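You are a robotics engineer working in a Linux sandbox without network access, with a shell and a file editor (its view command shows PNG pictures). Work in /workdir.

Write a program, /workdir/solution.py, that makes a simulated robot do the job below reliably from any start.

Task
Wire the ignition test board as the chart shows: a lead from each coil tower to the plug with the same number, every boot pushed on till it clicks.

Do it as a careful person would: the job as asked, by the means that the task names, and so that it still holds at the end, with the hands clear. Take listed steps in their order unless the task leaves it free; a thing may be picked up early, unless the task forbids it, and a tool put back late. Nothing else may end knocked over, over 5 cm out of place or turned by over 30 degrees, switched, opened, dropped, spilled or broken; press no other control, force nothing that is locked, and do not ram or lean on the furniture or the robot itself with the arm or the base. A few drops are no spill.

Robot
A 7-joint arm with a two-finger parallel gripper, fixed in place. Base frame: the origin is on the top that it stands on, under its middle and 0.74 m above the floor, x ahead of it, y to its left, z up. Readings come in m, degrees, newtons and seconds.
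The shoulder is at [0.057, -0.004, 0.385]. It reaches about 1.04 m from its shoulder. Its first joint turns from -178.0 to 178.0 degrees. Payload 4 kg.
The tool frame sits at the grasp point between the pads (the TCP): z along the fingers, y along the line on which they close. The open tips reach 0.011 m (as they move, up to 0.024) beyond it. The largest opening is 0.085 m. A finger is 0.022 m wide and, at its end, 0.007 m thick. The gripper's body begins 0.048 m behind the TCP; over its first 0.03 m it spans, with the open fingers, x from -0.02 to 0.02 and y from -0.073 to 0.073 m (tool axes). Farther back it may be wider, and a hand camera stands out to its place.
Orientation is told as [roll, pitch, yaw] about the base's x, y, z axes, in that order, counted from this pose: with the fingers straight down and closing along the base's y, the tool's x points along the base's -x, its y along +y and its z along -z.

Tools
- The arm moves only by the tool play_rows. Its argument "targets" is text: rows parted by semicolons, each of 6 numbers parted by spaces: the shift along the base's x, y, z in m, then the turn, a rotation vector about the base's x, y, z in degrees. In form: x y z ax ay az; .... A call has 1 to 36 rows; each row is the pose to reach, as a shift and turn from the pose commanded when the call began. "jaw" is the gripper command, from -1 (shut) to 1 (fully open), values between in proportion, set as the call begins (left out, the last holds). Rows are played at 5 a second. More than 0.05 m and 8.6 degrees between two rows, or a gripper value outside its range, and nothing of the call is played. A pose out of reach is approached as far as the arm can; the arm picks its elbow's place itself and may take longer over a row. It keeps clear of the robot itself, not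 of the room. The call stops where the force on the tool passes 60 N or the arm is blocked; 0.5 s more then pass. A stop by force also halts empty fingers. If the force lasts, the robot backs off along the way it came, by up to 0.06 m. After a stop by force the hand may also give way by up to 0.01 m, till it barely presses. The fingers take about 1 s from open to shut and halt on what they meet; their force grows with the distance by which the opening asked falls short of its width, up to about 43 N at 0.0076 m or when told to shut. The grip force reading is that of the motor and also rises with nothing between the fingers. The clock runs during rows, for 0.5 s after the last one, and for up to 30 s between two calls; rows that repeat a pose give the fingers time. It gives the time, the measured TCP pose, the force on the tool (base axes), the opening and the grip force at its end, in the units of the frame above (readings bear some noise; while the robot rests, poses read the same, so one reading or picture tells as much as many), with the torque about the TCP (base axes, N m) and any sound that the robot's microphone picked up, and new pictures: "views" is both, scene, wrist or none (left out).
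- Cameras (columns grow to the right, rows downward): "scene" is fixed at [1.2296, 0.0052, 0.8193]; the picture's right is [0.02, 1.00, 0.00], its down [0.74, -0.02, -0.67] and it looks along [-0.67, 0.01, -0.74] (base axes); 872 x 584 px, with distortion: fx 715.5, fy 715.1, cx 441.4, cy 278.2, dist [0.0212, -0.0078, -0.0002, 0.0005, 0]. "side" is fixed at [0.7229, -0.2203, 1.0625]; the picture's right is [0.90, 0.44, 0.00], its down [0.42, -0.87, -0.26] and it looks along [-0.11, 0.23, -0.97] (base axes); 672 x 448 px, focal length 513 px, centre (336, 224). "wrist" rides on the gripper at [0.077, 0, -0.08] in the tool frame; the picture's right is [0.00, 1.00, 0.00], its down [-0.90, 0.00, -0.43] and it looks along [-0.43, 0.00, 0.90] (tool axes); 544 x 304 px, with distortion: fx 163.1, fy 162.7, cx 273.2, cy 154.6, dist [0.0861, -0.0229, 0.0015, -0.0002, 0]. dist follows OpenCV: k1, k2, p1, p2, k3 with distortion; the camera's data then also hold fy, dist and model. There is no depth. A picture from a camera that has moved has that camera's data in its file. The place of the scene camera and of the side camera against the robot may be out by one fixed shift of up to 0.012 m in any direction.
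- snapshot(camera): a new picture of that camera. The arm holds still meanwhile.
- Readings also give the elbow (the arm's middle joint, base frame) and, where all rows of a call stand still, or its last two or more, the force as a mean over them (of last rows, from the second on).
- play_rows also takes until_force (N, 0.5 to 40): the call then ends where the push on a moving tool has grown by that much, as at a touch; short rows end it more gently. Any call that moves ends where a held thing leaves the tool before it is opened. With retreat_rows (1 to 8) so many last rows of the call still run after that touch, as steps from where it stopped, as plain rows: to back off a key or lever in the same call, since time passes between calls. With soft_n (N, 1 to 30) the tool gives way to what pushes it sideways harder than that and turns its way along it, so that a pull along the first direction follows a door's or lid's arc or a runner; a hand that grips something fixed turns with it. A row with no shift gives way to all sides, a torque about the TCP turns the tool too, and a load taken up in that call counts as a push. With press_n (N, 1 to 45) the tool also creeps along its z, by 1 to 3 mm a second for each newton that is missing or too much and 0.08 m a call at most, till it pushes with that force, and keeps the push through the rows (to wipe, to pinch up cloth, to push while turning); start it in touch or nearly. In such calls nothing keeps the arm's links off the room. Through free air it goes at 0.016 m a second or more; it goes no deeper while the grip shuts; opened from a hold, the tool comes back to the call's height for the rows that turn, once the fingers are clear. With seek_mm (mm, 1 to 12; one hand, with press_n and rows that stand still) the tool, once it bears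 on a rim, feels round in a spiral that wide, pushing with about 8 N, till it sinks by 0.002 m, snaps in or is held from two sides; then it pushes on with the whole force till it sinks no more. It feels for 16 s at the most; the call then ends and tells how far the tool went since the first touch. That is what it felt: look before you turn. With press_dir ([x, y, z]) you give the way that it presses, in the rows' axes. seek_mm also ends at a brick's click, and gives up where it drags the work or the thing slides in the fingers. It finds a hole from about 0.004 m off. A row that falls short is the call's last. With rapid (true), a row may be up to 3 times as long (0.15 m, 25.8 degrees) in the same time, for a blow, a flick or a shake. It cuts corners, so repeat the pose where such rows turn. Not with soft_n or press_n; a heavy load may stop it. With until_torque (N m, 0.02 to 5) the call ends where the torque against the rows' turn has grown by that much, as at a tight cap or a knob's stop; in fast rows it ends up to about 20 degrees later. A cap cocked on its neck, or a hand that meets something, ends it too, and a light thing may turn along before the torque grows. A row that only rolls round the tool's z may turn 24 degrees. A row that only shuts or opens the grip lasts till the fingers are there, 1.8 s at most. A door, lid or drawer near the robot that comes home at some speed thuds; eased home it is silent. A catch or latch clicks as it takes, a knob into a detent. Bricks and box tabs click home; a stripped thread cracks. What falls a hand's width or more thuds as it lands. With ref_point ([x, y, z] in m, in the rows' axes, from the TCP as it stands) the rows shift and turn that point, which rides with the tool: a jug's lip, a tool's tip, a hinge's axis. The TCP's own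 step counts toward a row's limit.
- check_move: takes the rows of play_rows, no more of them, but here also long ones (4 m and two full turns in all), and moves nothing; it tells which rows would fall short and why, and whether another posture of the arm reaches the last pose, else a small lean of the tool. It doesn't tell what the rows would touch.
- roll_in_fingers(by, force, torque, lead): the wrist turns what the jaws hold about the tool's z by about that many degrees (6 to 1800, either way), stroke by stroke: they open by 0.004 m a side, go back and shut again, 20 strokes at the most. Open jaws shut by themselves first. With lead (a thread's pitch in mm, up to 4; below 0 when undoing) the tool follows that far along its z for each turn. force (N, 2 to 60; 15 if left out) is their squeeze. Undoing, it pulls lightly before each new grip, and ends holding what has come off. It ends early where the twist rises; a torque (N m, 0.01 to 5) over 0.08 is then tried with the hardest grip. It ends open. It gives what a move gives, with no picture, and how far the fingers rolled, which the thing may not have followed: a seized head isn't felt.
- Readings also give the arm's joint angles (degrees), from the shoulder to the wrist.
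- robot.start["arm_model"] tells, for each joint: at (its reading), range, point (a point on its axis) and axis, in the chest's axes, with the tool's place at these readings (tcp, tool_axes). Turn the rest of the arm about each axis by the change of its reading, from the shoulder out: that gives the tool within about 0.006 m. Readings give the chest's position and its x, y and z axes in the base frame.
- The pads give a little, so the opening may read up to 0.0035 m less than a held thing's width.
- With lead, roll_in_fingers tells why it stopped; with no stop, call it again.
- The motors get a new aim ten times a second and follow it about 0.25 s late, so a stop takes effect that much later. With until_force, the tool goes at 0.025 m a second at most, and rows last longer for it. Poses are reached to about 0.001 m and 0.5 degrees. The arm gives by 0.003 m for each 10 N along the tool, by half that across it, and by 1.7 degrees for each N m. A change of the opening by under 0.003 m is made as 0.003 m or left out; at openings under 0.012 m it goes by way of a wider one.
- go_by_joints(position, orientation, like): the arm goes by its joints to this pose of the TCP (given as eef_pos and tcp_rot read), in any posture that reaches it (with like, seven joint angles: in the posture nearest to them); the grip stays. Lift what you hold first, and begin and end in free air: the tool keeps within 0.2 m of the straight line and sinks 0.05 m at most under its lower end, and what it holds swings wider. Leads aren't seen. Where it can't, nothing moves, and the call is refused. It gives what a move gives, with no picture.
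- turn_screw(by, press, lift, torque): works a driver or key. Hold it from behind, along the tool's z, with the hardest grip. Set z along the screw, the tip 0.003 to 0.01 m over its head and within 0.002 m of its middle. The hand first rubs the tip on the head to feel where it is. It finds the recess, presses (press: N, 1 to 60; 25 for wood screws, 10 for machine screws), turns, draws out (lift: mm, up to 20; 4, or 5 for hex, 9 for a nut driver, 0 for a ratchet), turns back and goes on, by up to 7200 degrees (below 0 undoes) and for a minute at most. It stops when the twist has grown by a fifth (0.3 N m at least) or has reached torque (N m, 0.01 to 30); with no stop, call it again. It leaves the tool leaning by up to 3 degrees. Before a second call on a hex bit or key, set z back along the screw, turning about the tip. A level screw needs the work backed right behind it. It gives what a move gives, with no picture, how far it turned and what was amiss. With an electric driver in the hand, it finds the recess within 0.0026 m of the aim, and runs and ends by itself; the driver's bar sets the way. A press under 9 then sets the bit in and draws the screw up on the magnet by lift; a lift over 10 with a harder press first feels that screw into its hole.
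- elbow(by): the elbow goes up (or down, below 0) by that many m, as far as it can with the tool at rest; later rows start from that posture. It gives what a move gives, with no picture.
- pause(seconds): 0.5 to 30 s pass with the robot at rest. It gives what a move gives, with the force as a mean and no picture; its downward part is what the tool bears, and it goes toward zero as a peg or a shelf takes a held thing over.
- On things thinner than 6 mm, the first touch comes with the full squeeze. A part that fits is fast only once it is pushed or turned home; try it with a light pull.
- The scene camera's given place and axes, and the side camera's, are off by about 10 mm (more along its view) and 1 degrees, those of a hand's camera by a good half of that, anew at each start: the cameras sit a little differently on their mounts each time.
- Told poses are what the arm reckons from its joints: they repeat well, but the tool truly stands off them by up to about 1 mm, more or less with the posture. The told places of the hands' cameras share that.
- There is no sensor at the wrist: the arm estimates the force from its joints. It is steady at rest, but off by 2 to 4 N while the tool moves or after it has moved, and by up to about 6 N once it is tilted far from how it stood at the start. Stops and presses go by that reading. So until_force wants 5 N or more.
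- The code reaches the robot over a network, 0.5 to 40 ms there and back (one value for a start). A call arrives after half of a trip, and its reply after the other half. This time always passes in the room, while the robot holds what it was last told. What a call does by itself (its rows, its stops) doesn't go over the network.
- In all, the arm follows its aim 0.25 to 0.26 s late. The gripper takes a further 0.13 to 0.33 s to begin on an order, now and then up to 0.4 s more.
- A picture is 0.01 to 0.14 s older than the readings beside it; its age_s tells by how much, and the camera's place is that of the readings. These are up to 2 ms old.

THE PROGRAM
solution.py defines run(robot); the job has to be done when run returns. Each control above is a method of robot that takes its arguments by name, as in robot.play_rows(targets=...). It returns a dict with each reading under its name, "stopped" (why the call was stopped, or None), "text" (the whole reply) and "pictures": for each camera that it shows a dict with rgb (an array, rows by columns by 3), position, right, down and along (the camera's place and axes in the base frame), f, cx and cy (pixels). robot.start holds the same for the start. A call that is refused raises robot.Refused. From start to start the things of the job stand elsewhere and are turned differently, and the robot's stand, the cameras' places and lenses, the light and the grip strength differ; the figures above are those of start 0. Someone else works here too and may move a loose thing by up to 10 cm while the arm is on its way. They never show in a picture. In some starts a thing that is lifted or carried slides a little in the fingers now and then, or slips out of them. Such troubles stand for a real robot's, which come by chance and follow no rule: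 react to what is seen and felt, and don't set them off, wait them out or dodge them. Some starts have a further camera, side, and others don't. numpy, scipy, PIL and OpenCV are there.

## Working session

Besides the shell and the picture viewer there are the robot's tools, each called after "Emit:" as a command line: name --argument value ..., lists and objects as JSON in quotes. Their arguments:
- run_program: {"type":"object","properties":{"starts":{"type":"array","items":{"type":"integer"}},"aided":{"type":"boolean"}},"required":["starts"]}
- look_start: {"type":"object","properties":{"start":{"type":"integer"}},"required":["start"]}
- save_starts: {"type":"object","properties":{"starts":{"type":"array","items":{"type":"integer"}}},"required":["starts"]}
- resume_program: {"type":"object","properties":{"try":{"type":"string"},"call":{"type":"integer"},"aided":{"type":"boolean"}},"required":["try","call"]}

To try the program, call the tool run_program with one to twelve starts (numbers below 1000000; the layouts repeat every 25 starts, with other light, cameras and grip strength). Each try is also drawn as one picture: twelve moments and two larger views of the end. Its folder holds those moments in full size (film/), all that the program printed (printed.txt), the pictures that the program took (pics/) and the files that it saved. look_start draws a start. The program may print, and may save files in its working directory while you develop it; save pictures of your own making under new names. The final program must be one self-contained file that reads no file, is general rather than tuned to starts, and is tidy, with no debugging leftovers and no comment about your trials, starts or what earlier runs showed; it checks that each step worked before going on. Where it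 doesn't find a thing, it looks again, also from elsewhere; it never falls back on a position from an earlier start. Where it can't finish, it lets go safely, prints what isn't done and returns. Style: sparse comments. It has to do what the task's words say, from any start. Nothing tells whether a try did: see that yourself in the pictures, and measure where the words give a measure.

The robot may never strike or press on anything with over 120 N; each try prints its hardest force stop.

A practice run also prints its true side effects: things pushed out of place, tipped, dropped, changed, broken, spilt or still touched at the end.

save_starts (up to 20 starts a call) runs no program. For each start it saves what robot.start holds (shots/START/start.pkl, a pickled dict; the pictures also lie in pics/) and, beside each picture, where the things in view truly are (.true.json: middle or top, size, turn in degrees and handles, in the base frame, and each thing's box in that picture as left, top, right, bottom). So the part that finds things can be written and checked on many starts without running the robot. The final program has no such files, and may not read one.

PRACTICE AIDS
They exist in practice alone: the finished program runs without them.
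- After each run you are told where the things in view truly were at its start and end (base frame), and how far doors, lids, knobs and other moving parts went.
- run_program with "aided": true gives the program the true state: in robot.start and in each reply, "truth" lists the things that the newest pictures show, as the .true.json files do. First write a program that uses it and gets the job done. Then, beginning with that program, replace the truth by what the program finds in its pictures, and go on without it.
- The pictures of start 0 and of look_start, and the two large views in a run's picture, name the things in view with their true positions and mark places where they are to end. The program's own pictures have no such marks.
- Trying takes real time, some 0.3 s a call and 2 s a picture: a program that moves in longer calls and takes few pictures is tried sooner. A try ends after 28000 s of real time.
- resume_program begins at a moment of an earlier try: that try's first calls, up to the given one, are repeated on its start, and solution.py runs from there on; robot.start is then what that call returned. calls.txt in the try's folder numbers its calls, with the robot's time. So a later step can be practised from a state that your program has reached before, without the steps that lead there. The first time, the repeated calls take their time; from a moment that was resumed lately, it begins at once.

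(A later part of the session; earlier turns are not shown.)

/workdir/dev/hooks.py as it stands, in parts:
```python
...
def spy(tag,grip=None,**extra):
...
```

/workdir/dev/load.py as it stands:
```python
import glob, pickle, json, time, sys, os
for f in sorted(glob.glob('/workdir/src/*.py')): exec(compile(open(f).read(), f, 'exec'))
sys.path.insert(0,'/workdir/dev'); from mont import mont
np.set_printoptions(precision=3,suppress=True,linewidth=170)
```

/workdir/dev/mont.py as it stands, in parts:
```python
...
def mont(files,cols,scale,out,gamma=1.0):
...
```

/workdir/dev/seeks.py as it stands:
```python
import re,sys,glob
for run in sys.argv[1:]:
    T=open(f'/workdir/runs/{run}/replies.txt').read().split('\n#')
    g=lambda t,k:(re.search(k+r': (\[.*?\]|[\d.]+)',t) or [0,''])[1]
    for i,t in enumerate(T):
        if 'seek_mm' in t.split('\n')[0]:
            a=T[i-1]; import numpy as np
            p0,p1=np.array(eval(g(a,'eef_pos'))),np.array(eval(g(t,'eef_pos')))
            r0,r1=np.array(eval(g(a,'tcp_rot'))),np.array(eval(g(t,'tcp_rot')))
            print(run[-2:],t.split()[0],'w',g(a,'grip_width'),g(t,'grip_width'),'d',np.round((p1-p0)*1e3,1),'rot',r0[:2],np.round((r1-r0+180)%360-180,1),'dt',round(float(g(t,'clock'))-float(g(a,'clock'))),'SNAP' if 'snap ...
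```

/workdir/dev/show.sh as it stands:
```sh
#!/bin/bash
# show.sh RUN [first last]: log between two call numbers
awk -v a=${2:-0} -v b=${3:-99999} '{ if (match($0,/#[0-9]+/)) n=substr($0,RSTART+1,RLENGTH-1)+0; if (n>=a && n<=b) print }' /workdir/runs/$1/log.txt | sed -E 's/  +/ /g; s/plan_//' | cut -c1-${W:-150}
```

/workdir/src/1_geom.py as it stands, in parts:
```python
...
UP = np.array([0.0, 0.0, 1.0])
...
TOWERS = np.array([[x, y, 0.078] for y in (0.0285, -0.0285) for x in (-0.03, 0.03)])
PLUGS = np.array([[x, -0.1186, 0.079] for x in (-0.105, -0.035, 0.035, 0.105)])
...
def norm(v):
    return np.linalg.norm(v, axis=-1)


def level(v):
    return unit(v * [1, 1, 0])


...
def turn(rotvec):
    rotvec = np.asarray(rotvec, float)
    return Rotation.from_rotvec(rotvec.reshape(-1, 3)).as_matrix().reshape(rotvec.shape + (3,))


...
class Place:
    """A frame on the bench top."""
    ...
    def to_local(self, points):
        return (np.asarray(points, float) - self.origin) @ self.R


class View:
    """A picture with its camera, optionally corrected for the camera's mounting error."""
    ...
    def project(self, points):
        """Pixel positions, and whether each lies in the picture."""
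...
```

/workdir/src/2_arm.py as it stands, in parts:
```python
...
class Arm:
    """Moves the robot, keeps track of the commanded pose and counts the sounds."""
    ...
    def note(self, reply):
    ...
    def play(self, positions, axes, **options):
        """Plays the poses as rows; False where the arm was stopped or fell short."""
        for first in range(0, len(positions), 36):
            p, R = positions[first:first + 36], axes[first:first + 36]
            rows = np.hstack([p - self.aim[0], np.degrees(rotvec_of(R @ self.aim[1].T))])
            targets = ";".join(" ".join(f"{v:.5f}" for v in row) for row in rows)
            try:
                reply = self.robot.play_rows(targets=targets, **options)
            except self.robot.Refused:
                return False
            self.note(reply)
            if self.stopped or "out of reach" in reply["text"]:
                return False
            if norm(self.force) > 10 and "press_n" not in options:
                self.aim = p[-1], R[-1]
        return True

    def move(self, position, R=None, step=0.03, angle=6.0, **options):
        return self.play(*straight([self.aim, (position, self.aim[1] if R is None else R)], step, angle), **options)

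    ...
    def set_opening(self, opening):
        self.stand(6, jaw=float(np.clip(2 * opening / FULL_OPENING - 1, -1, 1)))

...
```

```bash
cd /workdir && cat > dev/track.py <<'E'
exec(open('/workdir/dev/data6.py').read())
# chart pose and heights of seated boots over time
for run in sys.argv[1:]:
    recs=[]
    for f in glob.glob(f'/workdir/runs/{run}/look*.pkl'):
        L=pickle.load(open(f,'rb')); b=Place(*L['after']['board'])
        for k,p in enumerate(L['pics']): recs.append((L['call']-.01*(len(L['pics'])-k),p.get('truth') or []))
    for f in glob.glob(f'/workdir/runs/{run}/spy*.pkl'):
        r=pickle.load(open(f,'rb')); recs.append((r['call'],r['truth'] or []))
    last={}; out=[]
    for c,T in sorted(recs,key=lambda r:r[0]):
        for x in T:
            p=b.to_local(x['centre'])
            if 'chart' in x['name']:
                v=(tuple(np.round(p[:2]*1e3).astype(int).tolist()),x['yaw'])
                if last.get('c')!=v: out.append(f'#{c:.0f} chart {v}')
                last['c']=v
            elif 'boot' in x['name'] and .07<p[2]<.1:
                S=np.vstack([TOWERS,PLUGS]); i=norm((S-p)[:,:2]).argmin()
                if norm((S[i]-p)[:2])<.008:
                    v=(round(p[2]*1e3),x['tilt'])
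                    if (v[0]!=84 or v[1]>2 or i in last) and (i not in last or last[i][0]!=v[0] or abs(last[i][1]-v[1])>1): out.append(f'#{c:.0f} s{i} {v}'); last[i]=v
    print(run,'; '.join(out))
E
python3 dev/track.py 017_start{4,6,7,8,9,10,11,13} 015_start{0,1,2,3,5,12}
```

```text
017_start4 #36 chart ((-77, 219), 53.0); #506 chart ((-75, 240), 58.0)
017_start6 #36 chart ((46, 184), 132.0); #455 s1 (84, 3); #628 s3 (85, 3)
017_start7 #34 chart ((76, 252), 128.0); #385 s1 (85, 4); #406 s1 (86, 2)
017_start8 #33 chart ((-76, 221), 151.0)
017_start9 #40 chart ((-7, 172), 44.0); #601 s1 (85, 3); #747 s1 (85, 1)
017_start10 #42 chart ((-85, 207), 137.0); #186 s1 (85, 2)
017_start11 #51 chart ((34, 213), 94.0)
017_start13 #35 chart ((-102, 231), 63.0)
015_start0 #36 chart ((85, 211), 33.0)
015_start1 #40 chart ((-12, 228), 137.0)
015_start2 #48 chart ((-135, 241), 141.0)
015_start3 #33 chart ((-11, 203), 48.0)
015_start5 #36 chart ((80, 226), 103.0)
015_start12 #45 chart ((125, 236), 125.0); #198 s2 (85, 2); #284 chart ((124, 237), 125.0)
```

```bash
cd /workdir && W=140 dev/show.sh 017_start4 448 510 | grep "spy"; python3 dev/seeks.py 017_start4 | tail -6; cat > /tmp/a.py <<'E'
exec(open('/workdir/dev/data6.py').read())
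ims=[]
for f in sorted(glob.glob('runs/017_start4/spy04[6-9]*.pkl')+glob.glob('runs/017_start4/spy050*.pkl')):
    r=pickle.load(open(f,'rb'))
    t=min([x for x in r['truth'] if 'boot' in x['name']],key=lambda x:norm(x['centre']-r['p']))
    print(f[-8:-4],r['tag'],r['p'],r['w'],t,r.get('grip'))
    ims.append(r['pics']['wrist']['rgb'])
mont(ims,2,1.0,'view/a.png')
E
python3 /tmp/a.py; awk '/^#46[2-9] |^#47[0-9] /{p=1} /^#480 /{p=0} p' runs/017_start4/replies.txt | grep -E "^(#|eef|tcp_rot|grip_w|the tool went|ft_tor)" | tr '\n' ' ' | sed 's/#/\n#/g' | sed -E "s/play_rows//; s/'targets': //; s/eef_pos: //; s/tcp_rot: //" | cut -c1-220
```

```text
 spy #463 in hand 0 1 2 tilt 17
 spy #506 in hand -22 0 2 tilt 19
t4 354 w 0.018 0.018 d [ -0.2  -2.1 -40.9] rot [-0.4 62.3] [-1.1  2.4 -0.6] dt 5 SNAP 24.9
t4 466 w 0.022 0.0223 d [  3.3  -4.7 -14.4] rot [  0.2 -35.5] [-1.1 -1.4  0.3] dt 9 ---- 24.9
t4 480 w 0.0212 0.0212 d [  0.2  -0.3 -35.8] rot [ -0.3 -35.5] [ 0.9  0.6 -0.4] dt 20 ---- 24.7
t4 494 w 0.0212 0.0212 d [ -0.9  10.9 -45.9] rot [  0.4 -35.2] [-0.1 -3.1  0.1] dt 6 ---- 24.5
t4 573 w 0.0209 0.0212 d [  0.2   2.9 -25.2] rot [ -0.1 -35.2] [-0.4 -6.5 -0.2] dt 4 SNAP 24.9
t4 663 w 0.0188 0.0188 d [ -1.   -0.4 -39.3] rot [  0.  -52.5] [ 0.7 -3.3 -0.4] dt 6 SNAP 24.8
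0463 hover [0.485 0.201 0.149] 0.0157 {'name': 'short coil boot', 'centre': [0.492, 0.187, 0.134], 'size': [0.022, 0.021, 0.048], 'yaw': 28.0, 'tilt': 17, 'foot_top_z': [0.107, 0.16]} ('grey', array([ 0.013, -0.   ,  0.039]), array([ 0.616, -0.   ,  0.788]), array([-0.001, -1.   ,  0.001]))
0506 failed [0.479 0.229 0.142] 0.0212 {'name': 'short coil boot', 'centre': [0.485, 0.216, 0.152], 'size': [0.022, 0.021, 0.048], 'yaw': 43.0, 'tilt': 19, 'foot_top_z': [0.125, 0.179]} ('grey', array([ 0.013, -0.   ,  0.039]), array([ 0.616, -0.   ,  0.788]), array([-0.001, -1.   ,  0.001]))

#462  {14} [0.4852, 0.2006, 0.1487] [0.4, -37.9, -66.4] ft_torque: [0.08, 0.35, -0.07] grip_width: 0.0157 
#463  {1, 'views': 'both'} [0.4851, 0.2006, 0.1489] [0.3, -37.8, -66.4] ft_torque: [0.07, 0.39, -0.05] grip_width: 0.0157 
#464  {1} [0.4856, 0.1987, 0.1435] [-0.3, -35.8, -66.0] ft_torque: [-0.06, 0.37, -0.04] grip_width: 0.0157 
#465  {5, 'until_force': 12} [0.4855, 0.1989, 0.1228] [0.2, -35.5, -65.9] ft_torque: [-0.13, 0.26, -0.07] grip_width: 0.022 
#466  {3, 'press_n': 26, 'press_dir': [0, 0, -1], 'seek_mm': 7} [0.4888, 0.1942, 0.1084] [-0.9, -36.9, -65.6] ft_torque: [-0.22, 0.32, -0.2] grip_width: 0.0223 the tool went since the first touch: [0.0034, -0.0051, -0.01
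#467  {3} [0.4898, 0.1916, 0.1093] [-0.9, -32.8, -65.6] ft_torque: [-0.18, 0.2, -0.13] grip_width: 0.0223 
#468  {10, 'until_force': 32} [0.4898, 0.1916, 0.1049] [-1.1, -33.0, -65.8] ft_torque: [-0.19, 0.14, -0.12] grip_width: 0.022 
#469  {2} [0.4916, 0.1889, 0.1087] [-0.9, -28.7, -65.5] ft_torque: [-0.31, 0.17, -0.02] grip_width: 0.022 
#470  {10, 'until_force': 32} [0.4915, 0.1876, 0.102] [-1.1, -29.3, -65.8] ft_torque: [-0.28, 0.22, 0.01] grip_width: 0.022 
#471  {2} [0.4924, 0.1854, 0.1026] [-0.4, -25.1, -65.8] ft_torque: [-0.28, 0.37, -0.28] grip_width: 0.022 
#472  {10, 'until_force': 32} [0.4924, 0.1847, 0.099] [-0.5, -25.3, -66.0] ft_torque: [-0.38, 0.28, -0.16] grip_width: 0.0215 
#473  {8} [0.4891, 0.192, 0.0985] [-1.1, -41.3, -66.0] ft_torque: [-0.41, 0.06, -0.01] grip_width: 0.0215 
#474  {10, 'until_force': 32} [0.4885, 0.1939, 0.0851] [-1.1, -41.6, -66.0] ft_torque: [-0.34, 0.09, -0.03] grip_width: 0.0212 
#475  {3} [0.488, 0.1944, 0.0848] [-1.5, -45.0, -65.2] ft_torque: [-0.19, 0.14, -0.21] grip_width: 0.0212 
#476  {10, 'until_force': 32} [0.4879, 0.1945, 0.0844] [-0.8, -45.5, -66.0] ft_torque: [-0.23, 0.1, -0.14] grip_width: 0.0212 
#477  {12} [0.4882, 0.1973, 0.1424] [-1.2, -44.9, -65.5] ft_torque: [-0.03, 0.34, -0.1] grip_width: 0.0212 
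#478  {2} [0.4879, 0.193, 0.143] [0.3, -35.4, -66.2] ft_torque: [-0.28, 0.4, -0.3] grip_width: 0.0212 
#479  {5, 'until_force': 12} [0.4889, 0.1915, 0.1233] [-0.3, -35.5, -65.8] ft_torque: [-0.14, 0.44, -0.11] grip_width: 0.0212 
```

View /workdir/view/a.png

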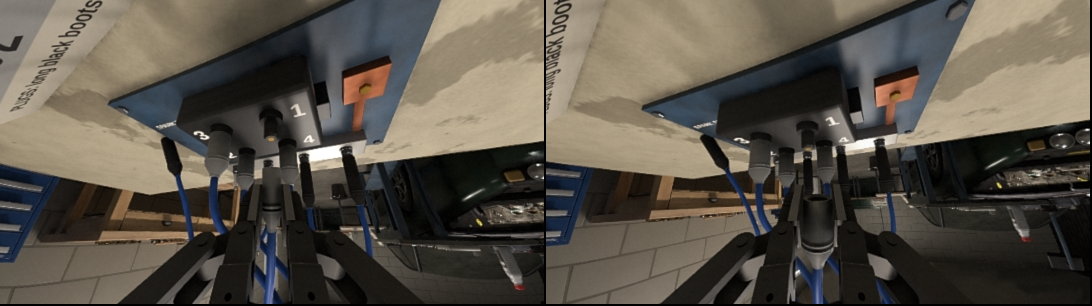

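```bash
cd /workdir && W=140 dev/show.sh 017_start7 | grep -v -E "^(numbers|chart)" | cut -c1-120; W=140 dev/show.sh 017_start10 120 200; W=140 dev/show.sh 017_start9 540 610
```

```text
 L1 #34 t47 n6: b[36 -6 1]11P b[20 4 1]11P g[40 -8 1]8P g[26 3 1]8P
START 1 #34 t47 sb0 mv0
 L2 #44 t62 n4: b[36 -6 1]11P b[20 4 1]10P g[26 3 1]7P g[40 -8 1]8P
 fitting g[26 3 1] 1.2 at [26 1 3] (0.7) h-117 dip52 s-12 spot[28 -4 0]
 spy #56 in hand 1 -0 1 tilt 5
 L3 #81 t129 n6: b[24 -2 3]10S b[36 -6 1]11P g[40 -8 1]8P
FINISH black 1 #81 t129 sb0 mv0
 L4 #92 t144 n4: b[24 -2 4]10S b[36 -6 1]8P g[40 -8 1]8P
 fitting b[24 -2 4] 0.4 at [23 -3 5] (0.2) h-57 dip52 mid[6 -8 17]
 spy #103 in hand 1 -1 -1 tilt 0
 L5 #122 t194 n6: g[-18 6 1]8 b[36 -6 1]8P g[40 -8 1]8P
START 2 #122 t194 sb0 mv0
 L6 #133 t212 n4: b[36 -6 1]10P g[40 -8 1]7P g[-18 6 1]8
 fitting g[40 -8 1] 2.7 at [40 -8 3] (1.7) h-69 dip35 s35 spot[18 12 0]
 spy #147 in hand 1 -0 1 tilt 1
 L7 #167 t277 n6: g[-18 6 1]8
FINISH black 2 #167 t277 sb0 mv0
 L8 #185 t308 n6: b[16 8 3]11S
 fitting b[16 8 3] 1.2 at [17 7 4] (0.4) h-57 dip45 mid[7 -12 32]
 spy #198 in hand -1 0 0 tilt 1
 L9 #217 t371 n6: g[-18 6 1]8
START 3 #217 t371 sb0 mv0
 L10 #239 t408 n6: b[-24 7 1]11P g[-33 12 1]8 g[-18 6 1]8P
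 L11 #255 t438 n5: b[-24 7 1]9P g[-18 6 1]7P g[-33 12 1]8
 fetch g[-18 6 1] 6.6 at [-21 -17 3] mid[-1 8 55] to[21 -16 4] way-87
 L12 #290 t502 n6: g[-33 12 1]8
START 3 #290 t502 sb0 mv1
 L13 #309 t537 n6: g[-33 12 1]8P b[-39 12 3]7P
 L14 #321 t553 n5: b[-40 13 1]11P g[-33 12 1]8P
 fetch g[-33 12 1] 4.4 at [-31 -10 3] mid[-4 9 45] to[21 -19 4] way-111
 L15 #358 t619 n6: b[32 4 1]11P b[17 9 1]10 g[24 3 1]8P
START 3 #358 t619 sb0 mv2
 L16 #366 t630 n4: b[32 4 1]11P b[18 9 1]10 g[24 3 1]8P
 fitting g[24 3 1] 4.7 at [24 2 3] (2.8) h122 dip45 s17 spot[27 0 0]
 spy #385 in hand -0 -0 0 tilt 3
 ! #391 play [-6 8 16] [ 10 30 -12] 0.0309
 L17 #406 t701 n6: b[18 9 1]10 g[13 5 3]8
FINISH black 3 #406 t701 sb0 mv0
 L18 #419 t720 n6: b[20 -5 3]11S b[18 9 1]10P g[13 5 3]8P
 fitting b[20 -5 3] 0.4 at [19 -6 4] (0.3) h-57 dip35 mid[12 -10 17]
 spy #432 in hand -1 0 -0 tilt 2
 L19 #452 t781 n6: b[18 9 1]10P g[13 5 3]8P
START 4 #452 t781 sb0 mv0
 L20 #460 t792 n4: b[18 9 1]11P g[13 5 3]8P
 fitting g[13 5 3] 3.5 at [13 4 4] (2.6) h86 dip52 s5 spot[27 -14 0]
 spy #480 in hand 2 -0 2 tilt 4
 L21 #506 t878 n6: 
FINISH black 4 #506 t878 sb0 mv0
 L22 #522 t901 n6: 
 L23 #536 t922 n6: 
 L24 #554 t955 n6: b[17 2 4]11S
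FINISH black 4 #554 t955 sb1 mv0
 L25 #564 t971 n4: b[17 2 4]11S
 fitting b[17 2 4] 0.4 at [18 1 4] (0.2) h-45 dip45 mid[18 -12 19]
 spy #575 in hand 3 0 0 tilt 0
 L26 #596 t1028 n6: 
END #596 t1028 real 785 cpu 97 joints 68 b1 b2 b3 b4 g1 g2 g3 g4
 L5 #134 t211 n6: b[38 -11 1]11 b[36 -12 2]7 g[44 -13 1]7
START 2 #134 t211 sb0 mv0
 L6 #147 t233 n4: b[38 -11 1]11 g[44 -13 1]8
 fitting g[44 -13 1] 4.1 at [44 -14 3] (1.5) h123 dip45 s18 spot[27 0 0]
 spy #165 in hand 2 0 1 tilt 1
 L7 #186 t307 n6: b[15 -13 3]11S b[38 -11 1]11
FINISH black 2 #186 t307 sb0 mv0
 L8 #196 t320 n4: b[15 -13 3]11S
 fitting b[15 -13 3] 1.1 at [15 -14 4] (0.6) h-32 dip45 mid[6 -13 32]
 L22 #554 t976 n6: b[-26 -13 1]11P g[-31 -12 1]8P
START 1 #554 t976 sb0 mv1
 L23 #563 t989 n4: b[-26 -13 1]11P g[-31 -12 1]8P
 fitting g[-31 -12 1] 3.9 at [-32 -13 3] (3.0) h21 dip52 s137 spot[-21 1 0]
 spy #579 in hand 2 -0 1 tilt 3
 ! #586 play [1 12 32] [ 7 -4 -9] 0.0331
 L24 #601 t1059 n6: 
FINISH black 1 #601 t1059 sb0 mv0
```

```bash
cd /workdir && cat > dev/spy.py <<'E'
exec(open('/workdir/dev/data6.py').read())
# spy.py RUN N [N...]: scene crop round the hand + wrist picture
ims=[]
for n in sys.argv[2:]:
    r=pickle.load(open(f'/workdir/runs/{sys.argv[1]}/spy{int(n):04d}.pkl','rb'))
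    v=View(r['pics']['scene']); u=v.project(r['p'])[0].astype(int); x=np.clip(u[0]-136,0,872-272); y=np.clip(u[1]-90,0,584-152)
    ims+=[cv2.resize(v.rgb[y:y+152,x:x+272],None,fx=2,fy=2,interpolation=cv2.INTER_CUBIC),r['pics']['wrist']['rgb']]
mont(ims,2,1.0,'/workdir/view/a.png')
E
python3 dev/spy.py 017_start7 385; awk '/^#38[6-9] |^#39[0-3] /{p=1} /^#394 /{p=0} p' runs/017_start7/replies.txt | grep -E "^(#|eef|tcp_rot|contact|grip_w|heard)" | tr '\n' ' ' | sed 's/#/\n#/g' | sed -E "s/play_rows//; s/'targets': //; s/eef_pos: //; s/tcp_rot: //" | cut -c1-220; python3 dev/lays.py 017_start{4,6,7,8,9,10,11,13} | cut -c1-75
```

```text
#386  {1} [0.4873, -0.2725, 0.1401] [-0.2, -42.7, 78.0] contact_force: [0.9, 3.7, 4.3] grip_width: 0.0147 
#387  {5, 'until_force': 12} [0.4892, -0.2713, 0.1211] [0.1, -42.0, 78.1] contact_force: [2.5, 0.9, 5.0] grip_width: 0.0213 
#388  {3, 'press_n': 26, 'press_dir': [0, 0, -1], 'seek_mm': 7} [0.4886, -0.273, 0.0963] [0.4, -43.8, 78.1] contact_force: [1.8, 3.2, 2.8] grip_width: 0.0216 heard: snap 
#389  {1} [0.4886, -0.2729, 0.0963] [0.4, -43.7, 78.1] contact_force: [2.7, 2.8, 1.7] grip_width: 0.0216 
#390  {6, 'jaw': -0.22352941176470587} [0.4888, -0.273, 0.0967] [0.5, -43.7, 78.0] contact_force: [3.4, 0.2, 2.6] grip_width: 0.0324 
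#391  {7} [0.4805, -0.3175, 0.156] [2.7, -44.7, 78.3] contact_force: [9.6, 30.5, -11.6] grip_width: 0.0309 
#392  {5} [0.3816, -0.3027, 0.278] [12.9, -31.0, 84.4] contact_force: [2.5, 1.2, -7.3] grip_width: 0.0324 
#393  {6, 'jaw': 1.0} [0.3807, -0.3021, 0.2768] [13.0, -31.1, 84.2] contact_force: [0.8, -0.1, -0.3] grip_width: 0.0852 
t4 12 curl -1->1 held 24/47 d.t 0.34 | along t: g -3 b 3 z.way -0.00 z.side
t4 19 curl -1->-1 held 27/47 d.t 0.65 | along t: g 3 b 10 z.way 0.00 z.side
t6 18 curl -1->1 held 22/47 d.t -0.29 | along t: g -8 b -1 z.way 0.00 z.sid
t6 25 curl -1->-1 held 22/47 d.t -0.09 | along t: g -11 b -2 z.way -0.01 z.
t7 12 curl -1->0 held 22/47 d.t -0.21 | along t: g -0 b -0 z.way -0.00 z.si
t7 15 curl -1->1 held 21/47 d.t -0.37 | along t: g -16 b -13 z.way 0.00 z.s
t8 12 curl -1->1 held 22/47 d.t -0.19 | along t: g -12 b -4 z.way -0.00 z.s
t8 19 curl -1->-1 held 22/47 d.t -0.19 | along t: g -4 b 3 z.way 0.00 z.sid
t9 12 curl -1->1 held 25/47 d.t 0.35 | along t: g 6 b 8 z.way -0.00 z.side 
t9 22 curl -1->1 held 23/47 d.t 0.47 | along t: g 3 b 5 z.way -0.00 z.side 
10 12 curl -1->0 held 22/47 d.t -0.38 | along t: g -0 b -0 z.way 0.01 z.sid
10 14 curl 1->1 held 22/47 d.t -0.27 | along t: g -8 b -1 z.way 0.00 z.side
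10 21 curl -1->-1 held 22/48 d.t -0.34 | along t: g -11 b -2 z.way -0.00 z.
11 7 curl -1->1 held 26/48 d.t 0.33 | along t: g 3 b 9 z.way 0.01 z.side -0
11 20 curl -1->1 held 26/48 d.t 0.31 | along t: g -0 b 6 z.way -0.00 z.side
11 36 curl -1->-1 held 25/47 d.t 0.42 | along t: g 2 b 6 z.way 0.01 z.side 
13 14 curl -1->1 held 22/47 d.t -0.16 | along t: g -5 b 5 z.way -0.01 z.sid
13 21 curl -1->-1 held 25/47 d.t 0.30 | along t: g 1 b 6 z.way 0.01 z.side 
```

View /workdir/view/a.png

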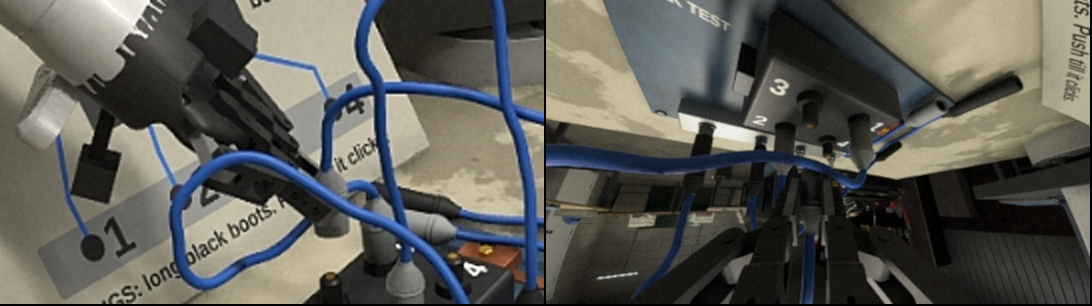

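```bash
cd /workdir && cat > dev/e9.py <<'E'
np.set_printoptions(precision=1,suppress=True,linewidth=200)
def run(robot):
    arm=Arm.__new__(Arm); arm.robot=robot; arm.clicks=arm.pops=0; arm.note(robot.start); P,R=arm.aim
    def rep(tag):
        r=robot.play_rows(targets='0 0 0 0 0 0;0 0 0 0 0 0',views='wrist'); t=min([x for x in r['truth'] if 'boot' in x['name']],key=lambda x:norm(x['centre']-arm.position))
        print(tag,'%.1f'%((r['eef_pos'][2]-P[2])*1e3),'F%.0f'%r['contact_force'][2],'z%.0f'%(t['centre'][2]*1e3),f'c{arm.clicks}p{arm.pops}',end=' | ')
    rep('start')
    for dz in (1,2,3,4,5,6,3,0,-2,-4,0,6,7,8,9,10,12,8,4,0,-4,-6):
        arm.play(np.array([P+dz*1e-3*UP]*2),np.array([R]*2)); arm.aim=(P+dz*1e-3*UP,R); rep(dz)
E
cat src/1_geom.py src/2_arm.py dev/e9.py > solution.py; grep -c . runs/017_start7/calls.txt
```

```text
596
```

Emit:
resume_program --try "017_start7" --call 59 --aided true

```text
start 7: the program ran to its end; ended at 134 s after 45 calls; force stops 0; side effects: ht coil is still touched; picture: runs/018_start7/film.png
truly, at the start (base frame, m): ignition lead middle [0.742, -0.45, 0.005]; long plug boot middle [0.679, -0.588, 0.009], turned 144.0 degrees; short coil boot middle [0.639, -0.541, 0.011], turned 144.0 degrees; ignition lead middle [0.7, -0.319, 0.005]; long plug boot middle [0.612, -0.442, 0.009], turned 133.0 degrees; short coil boot middle [0.581, -0.388, 0.011], turned 133.0 degrees; ignition lead middle [0.393, 0.03, 0.005]; long plug boot middle [0.323, -0.107, 0.009], turned 142.0 degrees; short coil boot middle [0.288, -0.055, 0.011], turned 142.0 degrees; ignition lead middle [0.39, 0.174, 0.005]; long plug boot middle [0.275, 0.081, 0.009], turned 116.0 degrees; short coil boot middle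 [0.262, 0.124, 0.011], turned 123.0 degrees; wiring chart middle [0.258, -0.342, 0.133], turned 128.0 degrees
truly, at the end (base frame, m): ignition lead middle [0.742, -0.45, 0.005]; long plug boot middle [0.679, -0.588, 0.009], turned 144.0 degrees; short coil boot middle [0.639, -0.541, 0.011], turned 144.0 degrees; ignition lead middle [0.7, -0.319, 0.005]; long plug boot middle [0.612, -0.442, 0.009], turned 133.0 degrees; short coil boot middle [0.581, -0.388, 0.011], turned 133.0 degrees; ignition lead middle [0.404, -0.131, 0.187]; long plug boot middle [0.338, -0.034, 0.034], turned -77.0 degrees; short coil boot middle [0.449, -0.216, 0.084], turned -74.0 degrees; ignition lead middle [0.39, 0.174, 0.005]; long plug boot middle [0.275, 0.081, 0.009], turned 116.0 degrees; short coil boot middle [0.262, 0.124, 0.011], turned 123.0 degrees; wiring chart middle [0.258, -0.342, 0.133], turned 128.0 degrees
start 0.0 F-1 z84 c1p0 | 1 0.0 F-5 z84 c1p0 | 2 0.1 F-9 z84 c1p0 | 3 0.2 F-13 z84 c1p0 | 4 1.1 F-14 z85 c1p0 | 5 2.2 F-15 z86 c1p0 | 6 2.9 F-15 z87 c1p0 | 3 2.9 F-3 z87 c1p0 | 0 2.8 F3 z87 c1p0 | -2 2.7 F7 z87 c1p0 | -4 1.2 F8 z86 c1p0 | 0 1.3 F1 z86 c1p0 | 6 2.4 F-14 z86 c1p0 | 7 3.6 F-16 z87 c1p0 | 8 8.2 F-3 z92 c1p0 | 9 8.2 F-6 z92 c1p0 | 10 8.9 F-7 z93 c1p0 | 12 12.3 F-3 z96 c1p1 | 8 10.2 F4 z94 c1p1 | 4 6.2 F5 z90 c1p1 | 0 4.8 F9 z89 c1p1 | -4 0.8 F9 z85 c2p1 | -6 0.1 F11 z84 c2p1 |
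```

```bash
cd /workdir; cat > dev/e9.py <<'E'
import pickle
np.set_printoptions(precision=0,suppress=True,linewidth=200)
def run(robot):
    arm=Arm.__new__(Arm); arm.robot=robot; arm.clicks=arm.pops=0; arm.note(robot.start); P,R=arm.aim; z=R[:,2]; N=[0]
    def rep(tag,ok=None):
        r=robot.play_rows(targets='0 0 0 0 0 0',views='both'); N[0]+=1
        pickle.dump(dict(p=arm.position,pics=r['pictures']),open(f'spy{N[0]:04d}.pkl','wb'))
        print(tag,ok,'back %.0f up %.0f side %.0f'%(-(arm.position-P)@level(z)*1e3,(arm.position-P)[2]*1e3,(arm.position-P)@R[:,1]*1e3),np.array(r['contact_force']),[round(x['centre'][2]*1e3) for x in r['truth'] if 'boot' in x['name'] and x['centre'][2]>.07])
    rep('back',arm.move(P-.14*z,None,.01,until_force=7))
    rep('up',arm.move(arm.position+.06*UP,None,.01,until_force=7))
    rep('back',arm.move(arm.position-.06*z,None,.01,until_force=7))
    rep('side',arm.move(arm.position+.04*R[:,1],None,.01,until_force=7))
E
cat src/1_geom.py src/2_arm.py dev/e9.py > solution.py
```

```text
(no output)
```

Emit:
resume_program --try "017_start7" --call 390 --aided true

```text
start 7: the program ran to its end; ended at 692 s after 8 calls; force stops 0; side effects: ht lead is still touched; picture: runs/019_start7/film.png
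truly, at the start (base frame, m): ignition lead middle [0.742, -0.45, 0.005]; long plug boot middle [0.679, -0.588, 0.009], turned 144.0 degrees; short coil boot middle [0.639, -0.541, 0.011], turned 144.0 degrees; ignition lead middle [0.7, -0.319, 0.005]; long plug boot middle [0.612, -0.442, 0.009], turned 133.0 degrees; short coil boot middle [0.581, -0.388, 0.011], turned 133.0 degrees; ignition lead middle [0.393, 0.03, 0.005]; long plug boot middle [0.323, -0.107, 0.009], turned 142.0 degrees; short coil boot middle [0.288, -0.055, 0.011], turned 142.0 degrees; ignition lead middle [0.39, 0.174, 0.005]; long plug boot middle [0.275, 0.081, 0.009], turned 116.0 degrees; short coil boot middle [0.262, 0.124, 0.011], turned 123.0 degrees; wiring chart middle [0.258, -0.342, 0.133], turned 128.0 degrees
truly, at the end (base frame, m): ignition lead middle [0.514, -0.139, 0.148]; long plug boot middle [0.386, -0.038, 0.028], turned -121.0 degrees; short coil boot middle [0.492, -0.258, 0.084], turned -26.0 degrees; ignition lead middle [0.405, -0.038, 0.012]; long plug boot middle [0.303, -0.156, 0.011], turned -33.0 degrees; short coil boot middle [0.366, -0.163, 0.026], turned -31.0 degrees; ignition lead middle [0.515, -0.285, 0.174]; long plug boot middle [0.647, -0.209, 0.084], turned -31.0 degrees; short coil boot middle [0.449, -0.216, 0.085], turned -76.0 degrees; ignition lead middle [0.566, -0.202, 0.221]; long plug boot middle [0.599, -0.158, 0.084], turned -85.0 degrees; short coil boot middle [0.532, -0.218, 0.084], turned -25.0 degrees; wiring chart middle [0.258, -0.342, 0.133], turned 128.0 degrees
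back False back 27 up 31 side 0 [3. 5. 0.] [84, 84, 85, 84, 84]
up False back 22 up 70 side 1 [ 3.  6. -2.] [84, 84, 85, 84, 84]
back False back 24 up 74 side 1 [ 4.  6. -2.] [84, 84, 85, 84, 84]
side False back 21 up 73 side 36 [ 6.  3. -2.] [84, 84, 85, 84, 84]
```

```bash
cd /workdir && cat > dev/spy2.py <<'E'
exec(open('/workdir/dev/data6.py').read())
# spy2.py RUN cam N [N...]: crops round the hand
ims=[]
for n in sys.argv[3:]:
    r=pickle.load(open(f'/workdir/runs/{sys.argv[1]}/spy{int(n):04d}.pkl','rb'))
    v=View(r['pics']['scene']); u=v.project(r['p'])[0].astype(int); x=np.clip(u[0]-130,0,872-240); y=np.clip(u[1]-110,0,584-200)
    ims+=[cv2.resize(v.rgb[y:y+200,x:x+240],None,fx=2,fy=2,interpolation=cv2.INTER_CUBIC) if sys.argv[2]=='s' else r['pics']['wrist']['rgb']]
mont(ims,2,1.0,'/workdir/view/a.png')
E
python3 dev/spy2.py 019_start7 s 1 2
```

```text
(no output)
```

View /workdir/view/a.png

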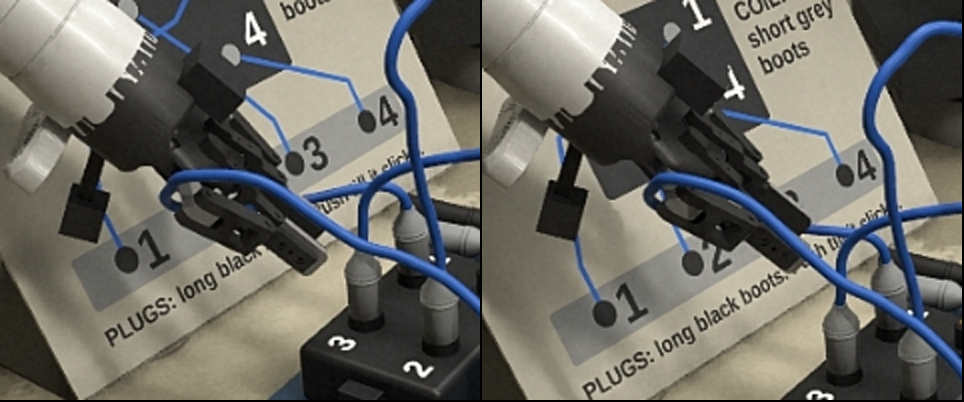

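```bash
cd /workdir && python3 - <<'E'
s=open('dev/e9.py').read(); s=s[:s.index("    rep('back'")]
s+='''    rep('back',arm.move(P-.14*z,None,.01,until_force=7))
    A=arm.position+.005*z; arm.move(A,R); arm.set_opening(0.004)
    rep('shut back',arm.move(P-.14*z,R,.01,until_force=7))
    for roll in (-45,45):
        if norm(arm.position-P)>.12: break
        arm.move(A,R,.01)
        rep(f'roll{roll}',arm.move(A-.002*z,turn(np.radians(roll)*z)@R,.01,3,until_force=7))
        rep('back',arm.move(P-.14*z,None,.01,until_force=7))
'''
open('dev/e9.py','w').write(s)
E
cat src/1_geom.py src/2_arm.py dev/e9.py > solution.py
```

```text
(no output)
```

Emit:
resume_program --try "017_start7" --call 390 --aided true

```text
start 7: the program ran to its end; ended at 700 s after 11 calls; force stops 0; side effects: none; picture: runs/020_start7/film.png
truly, at the start (base frame, m): ignition lead middle [0.742, -0.45, 0.005]; long plug boot middle [0.679, -0.588, 0.009], turned 144.0 degrees; short coil boot middle [0.639, -0.541, 0.011], turned 144.0 degrees; ignition lead middle [0.7, -0.319, 0.005]; long plug boot middle [0.612, -0.442, 0.009], turned 133.0 degrees; short coil boot middle [0.581, -0.388, 0.011], turned 133.0 degrees; ignition lead middle [0.393, 0.03, 0.005]; long plug boot middle [0.323, -0.107, 0.009], turned 142.0 degrees; short coil boot middle [0.288, -0.055, 0.011], turned 142.0 degrees; ignition lead middle [0.39, 0.174, 0.005]; long plug boot middle [0.275, 0.081, 0.009], turned 116.0 degrees; short coil boot middle [0.262, 0.124, 0.011], turned 123.0 degrees; wiring chart middle [0.258, -0.342, 0.133], turned 128.0 degrees
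truly, at the end (base frame, m): ignition lead middle [0.514, -0.139, 0.148]; long plug boot middle [0.386, -0.038, 0.028], turned -121.0 degrees; short coil boot middle [0.492, -0.258, 0.084], turned -26.0 degrees; ignition lead middle [0.405, -0.038, 0.012]; long plug boot middle [0.303, -0.156, 0.011], turned -33.0 degrees; short coil boot middle [0.366, -0.163, 0.026], turned -31.0 degrees; ignition lead middle [0.549, -0.27, 0.181]; long plug boot middle [0.648, -0.208, 0.084], turned -31.0 degrees; short coil boot middle [0.449, -0.217, 0.085], turned -74.0 degrees; ignition lead middle [0.566, -0.202, 0.221]; long plug boot middle [0.599, -0.158, 0.084], turned -85.0 degrees; short coil boot middle [0.532, -0.218, 0.084], turned -25.0 degrees; wiring chart middle [0.258, -0.342, 0.133], turned 128.0 degrees
back False back 28 up 32 side -0 [2. 4. 0.] [84, 84, 85, 84, 84]
shut back False back 36 up 41 side 0 [ 4.  3. -0.] [84, 84, 85, 84, 84]
roll-45 True back 25 up 30 side -0 [3. 1. 2.] [84, 84, 85, 84, 84]
back True back 97 up 100 side 0 [ 2. -1.  0.] [84, 84, 85, 84, 84]
```

```bash
cd /workdir && cat > dev/calls.sh <<'E'
#!/bin/bash
# calls.sh RUN first last
awk -v a=$2 -v b=$3 '/^#[0-9]+ /{n=substr($1,2)+0; p=(n>=a&&n<=b)} p' /workdir/runs/$1/replies.txt | grep -E "^(#|eef|tcp_rot|contact|grip_w|heard|stopped)" | tr '\n' ' ' | sed 's/#/\n#/g' | sed -E "s/play_rows//; s/'targets': //; s/eef_pos: //; s/tcp_rot: //; s/contact_force: /F/; s/grip_width: /w/; s/'until_force': /uf/; s/'press_n.*'seek_mm': 7/seek/; s/, /,/g" | cut -c1-${W:-130}
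echo
E
chmod +x dev/calls.sh; dev/calls.sh 017_start9 580 589; python3 dev/spy.py 017_start9 579; for s in 6 8 9 10 11 13; do echo "== $s"; W=130 dev/show.sh 017_start$s | grep -E "!|FAILED|put_back|looks off|REFUSED|way cost|shift|drag|inf|sb[2-9]|tilt ([6-9]|[1-9][0-9])"; done
```

```text
#580  {1} [0.4265,0.2725,0.1423] [-0.2,-35.3,-113.8] F[2.1,-1.6,-0.5] w0.0148 
#581  {5,uf12} [0.4278,0.2724,0.1213] [-0.1,-35.4,-113.9] F[2.2,-0.1,1.8] w0.0212 
#582  {3,seek} [0.4285,0.2746,0.0975] [-0.6,-40.3,-114.6] F[1.4,-2.2,1.8] w0.0212 heard: snap stopped in row 3: it sank and bears 
#583  {1} [0.4286,0.2746,0.0975] [-0.6,-40.3,-114.6] F[1.0,-2.7,1.5] w0.0212 
#584  {6,'jaw': -0.22352941176470587} [0.4285,0.2746,0.0975] [-0.6,-40.3,-114.6] F[1.8,-1.8,1.2] w0.0331 
#585  {7} [0.4562,0.3329,0.1735] [-0.7,-40.3,-114.5] F[1.5,-1.9,-0.1] w0.0331 
#586  {11} [0.343,0.3062,0.3224] [24.4,-16.9,-154.6] F[7.0,-4.5,-8.7] w0.0331 
#587  {6,'jaw': 1.0} [0.3439,0.304,0.32] [25.2,-16.7,-155.0] F[1.7,0.4,1.0] w0.0853 
#588 snapshot {'camera': 'wrist'} 
#589  {6} [0.3975,0.1096,0.4081] [6.7,-10.5,-175.6] F[1.3,0.2,0.2] w0.0853 

== 6
REFUSED 74 go_by_joints it found no way there; nothing moved
 run FAILED #76 t118 [7 14 39]->[25 15 35] w0.0853
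 ! #153 play seek row 3: it sank and bears again, or is held from [-10 -12 12] [-3 3 3] 0.0181
 ! #155 play uf32 row 8: F changed by as much as was asked; the co [-10 -12 12] [-3 4 1] 0.0181
 ! #157 play uf32 row 8: F changed by as much as was asked; the co [-10 -12 12] [-5 4 1] 0.0181
 ! #158 play [-10 -12 12] [-7 8 6] 0.0181
 ! #159 play uf32 row 9: F changed by as much as was asked; the co [-10 -12 12] [-4 3 2] 0.0181
 ! #161 play uf32 row 8: F changed by as much as was asked; the co [-9 -13 11] [-2 -1 2] 0.0181
 ! #163 play uf32 row 8: F changed by as much as was asked; the co [-9 -13 11] [ 0 -2 2] 0.0181
 ! #167 play seek row 3: it sank and bears again, or is held from [-11 -11 11] [-2 0 5] 0.0181
 ! #169 play uf32 row 9: F changed by as much as was asked; the co [-11 -11 11] [-4 1 3] 0.0181
 ! #171 play uf32 row 8: F changed by as much as was asked; the co [-11 -11 11] [-1 -2 3] 0.0181
 ! #173 play uf32 row 9: F changed by as much as was asked; the co [-12 -10 10] [-4 -1 1] 0.0181
 ! #175 play uf32 row 8: F changed by as much as was asked; the co [-11 -11 11] [-2 0 4] 0.0184
 ! #177 play uf32 row 8: F changed by as much as was asked; the co [-10 -12 10] [-4 1 6] 0.0184
 ! #181 play seek row 3: it sank and bears again, or is held from [-9 -14 9] [-4 2 5] 0.0181
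 ! #183 play uf32 row 8: F changed by as much as was asked; the co [-9 -14 9] [-4 3 5] 0.0181
 ! #184 play [-9 -13 9] [-6 7 8] 0.0181
 ! #185 play uf32 row 8: F changed by as much as was asked; the co [-9 -14 9] [-5 2 5] 0.0181
 ! #187 play uf32 row 8: F changed by as much as was asked; the co [-9 -13 9] [-5 5 4] 0.0181
 ! #189 play uf32 row 8: F changed by as much as was asked; the co [-8 -14 9] [-2 2 3] 0.0181
 ! #191 play uf32 row 8: F changed by as much as was asked; the co [-8 -15 9] [-2 4 6] 0.0181
 push FAILED #192 t329
 put_back #194 t333 w0.0181 at [17 0 13]
 ! #220 play thud [2 -9 36] [-2 1 1] 0.0853
FINISH black 1 #235 t401 sb2 mv0
== 8
 spy #151 in hand 1 -1 0 tilt 21
 ! #154 play seek row 3: it sank and bears again, or is held from [-2 -4 10] [ 2 -2 2] 0.0213
 ! #156 play uf32 row 7: F changed by as much as was asked; the co [-2 -4 10] [ 3 2 -5] 0.0213
 ! #158 play uf32 row 10: F changed by as much as was asked; the c snap [-2 -4 9] [ 2 -1 -7] 0.0213
 spy #334 in hand 3 0 1 tilt 9
REFUSED 356 go_by_joints it found no way there; nothing moved
 run FAILED #359 t628 [25 -2 25]->[9 19 32] w0.0851
== 9
 fitting b[2 -8 5] inf
 shift g[-3 -3 8] 2.9 at [-1 -8 17] mid[-17 -17 29] to[-19 -14 13] way74
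 take FAILED #371 t652 w0.0229
 looks off black[10 -12 8] 0.00 #483 t850
 ! #586 play [1 12 32] [ 7 -4 -9] 0.0331
 shift g[3 3 8] 4.3 at [0 6 18] mid[-10 -2 33] to[-15 -6 13] way149
 ! #682 play thud [-15 -6 13] [ 2 -1 0] 0.0061
== 10
REFUSED 386 go_by_joints it found no way there; nothing moved
 run FAILED #388 t653 [28 1 15]->[19 15 36] w0.0851
== 11
 ! #219 play thud [-7 -9 20] [ 2 -4 -2] 0.0331
 shift g[-3 3 8] 1.1 at [2 -20 9] mid[-17 -10 33] to[-14 -3 8] way19
REFUSED 487 go_by_joints it found no way there; nothing moved
 run FAILED #490 t860 [-22 -9 10]->[-4 -5 14] w0.0144
 put_back #490 t860 w0.0144 at [-22 -9 10]
 shift g[-3 -3 8] 2.4 at [-3 -27 6] mid[-10 -5 33] to[-20 -3 11] way-91
 spy #836 in hand 2 -0 2 tilt 12
 ! #839 play seek row 3: it sank and bears again, or is held from [4 4 10] [ 2 -2 -2] 0.0223
 ! #841 play uf32 row 10: F changed by as much as was asked; the c snap [4 4 10] [ 2 -2 -2] 0.0221
== 13
 ! #259 play row 4: the arm was blocked (forearm on something [28 6 11] [-1 1 -1] 0.0848
 run FAILED #260 t416 [35 6 11]->[18 7 12] w0.0848
```

View /workdir/view/a.png

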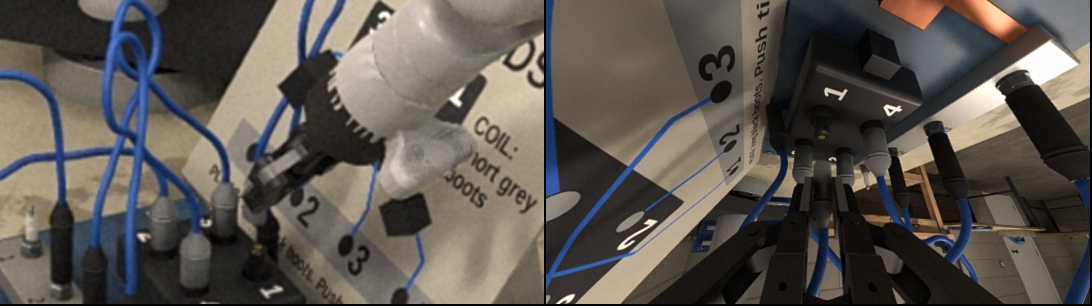

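```bash
cd /workdir && W=140 dev/show.sh 017_start6 100 290 | grep -v "uf32"; dev/calls.sh 017_start6 148 154; dev/calls.sh 017_start6 192 200; ls runs/017_start6/spy0[12]*; python3 dev/spy.py 017_start6 150 193
```

```text
 L5 #112 t170 n6: b[36 6 1]9P g[42 5 1]8P
 L6 #126 t191 n6: b[36 6 1]11P g[42 4 1]9P
FINISH black 1 #126 t191 sb1 mv0
 L7 #140 t210 n6: b[36 6 1]11P g[42 4 1]8P b[17 1 4]8S
 fitting b[17 1 4] 0.5 at [17 0 6] (0.3) h-32 dip52 mid[4 -8 17]
 spy #150 in hand 5 -1 -0 tilt 4
 ! #153 play seek row 3: it sank and bears again, or is held from [-10 -12 12] [-3 3 3] 0.0181
 ! #158 play [-10 -12 12] [-7 8 6] 0.0181
 ! #167 play seek row 3: it sank and bears again, or is held from [-11 -11 11] [-2 0 5] 0.0181
 ! #181 play seek row 3: it sank and bears again, or is held from [-9 -14 9] [-4 2 5] 0.0181
 ! #184 play [-9 -13 9] [-6 7 8] 0.0181
 push FAILED #192 t329
 spy #193 in hand 5 -1 0 tilt 2
 put_back #194 t333 w0.0181 at [17 0 13]
 L8 #219 t377 n6: b[36 6 1]11P g[42 4 1]8P
 ! #220 play thud [2 -9 36] [-2 1 1] 0.0853
 L9 #235 t401 n6: g[-21 -6 2]8 b[3 -7 4]8S b[36 6 1]11P g[42 4 1]8P
FINISH black 1 #235 t401 sb2 mv0
 L10 #243 t413 n4: b[3 -7 4]9S b[35 5 1]8P g[-21 -6 2]8 g[42 4 1]8P
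 fitting b[3 -7 4] 2.5 at [5 -7 5] (2.3) h-32 dip52 mid[-3 -19 17]
 spy #253 in hand -1 -1 1 tilt 2
 L11 #273 t466 n6: g[-21 -6 2]8 g[42 4 1]8P b[35 5 1]8P
START 2 #273 t466 sb0 mv0
 L12 #282 t480 n4: b[36 6 1]11P g[42 4 1]8P g[-21 -6 2]8
 fitting g[42 4 1] 3.0 at [42 4 3] (1.7) h-80 dip35 s24 spot[27 0 0]

#148  {5} [0.3719,-0.0929,0.1321] [-14.3,-30.1,-84.1] F[-1.8,1.6,3.6] w0.0119 
#149  {13} [0.6485,-0.2014,0.1497] [0.4,-37.9,-78.3] F[-2.0,2.2,1.7] w0.0159 
#150  {1,'views': 'both'} [0.6482,-0.2005,0.1504] [0.5,-37.9,-78.3] F[-2.1,1.4,1.6] w0.0181 
#151  {1} [0.6487,-0.2008,0.1617] [0.0,-35.9,-78.0] F[-1.8,1.3,0.6] w0.0181 
#152  {5,uf12} [0.6488,-0.2026,0.1403] [0.1,-35.4,-77.6] F[-0.6,0.7,2.6] w0.0181 
#153  {3,seek} [0.6481,-0.1994,0.1157] [-0.4,-38.0,-77.9] F[-3.1,3.1,3.0] w0.0181 stopped in row 3: it sank and bears again,or is 
#154  {2} [0.6487,-0.2029,0.116] [-0.4,-34.3,-78.0] F[-4.1,5.5,2.9] w0.0181 


#192  {15} [0.6504,-0.1718,0.1598] [-2.8,-46.0,-78.2] F[-2.5,2.0,0.3] w0.0181 
#193  {1,'views': 'both'} [0.6504,-0.1718,0.1594] [-2.8,-46.1,-78.2] F[-2.7,2.2,0.3] w0.0181 
#194  {14} [0.3713,-0.0931,0.1323] [-13.8,-30.2,-84.2] F[-1.4,-0.9,4.2] w0.0181 
#195  {1,'views': 'both'} [0.3713,-0.0933,0.1322] [-13.8,-30.3,-84.1] F[-1.5,-0.6,3.1] w0.0181 
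#196  {14,uf10} [0.3721,-0.0944,0.0649] [-13.9,-30.3,-84.1] F[-2.5,-0.1,4.1] w0.0181 
#197  {1} [0.3721,-0.0945,0.0648] [-13.8,-30.3,-84.1] F[-2.5,-0.3,3.7] w0.0181 
#198  {6,'jaw': -0.19999999999999996} [0.372,-0.0945,0.0648] [-13.8,-30.3,-84.1] F[-2.5,0.0,4.2] w0.0335 
#199  {10} [0.3988,-0.0226,0.182] [-13.8,-30.3,-84.1] F[-3.5,-0.5,0.6] w0.0335 
#200  {6} [0.3496,0.1671,0.1459] [-17.4,-15.2,-70.7] F[-1.9,1.6,2.6] w0.0335 

runs/017_start6/spy0150.pkl
runs/017_start6/spy0193.pkl
runs/017_start6/spy0195.pkl
runs/017_start6/spy0253.pkl
runs/017_start6/spy0296.pkl
```

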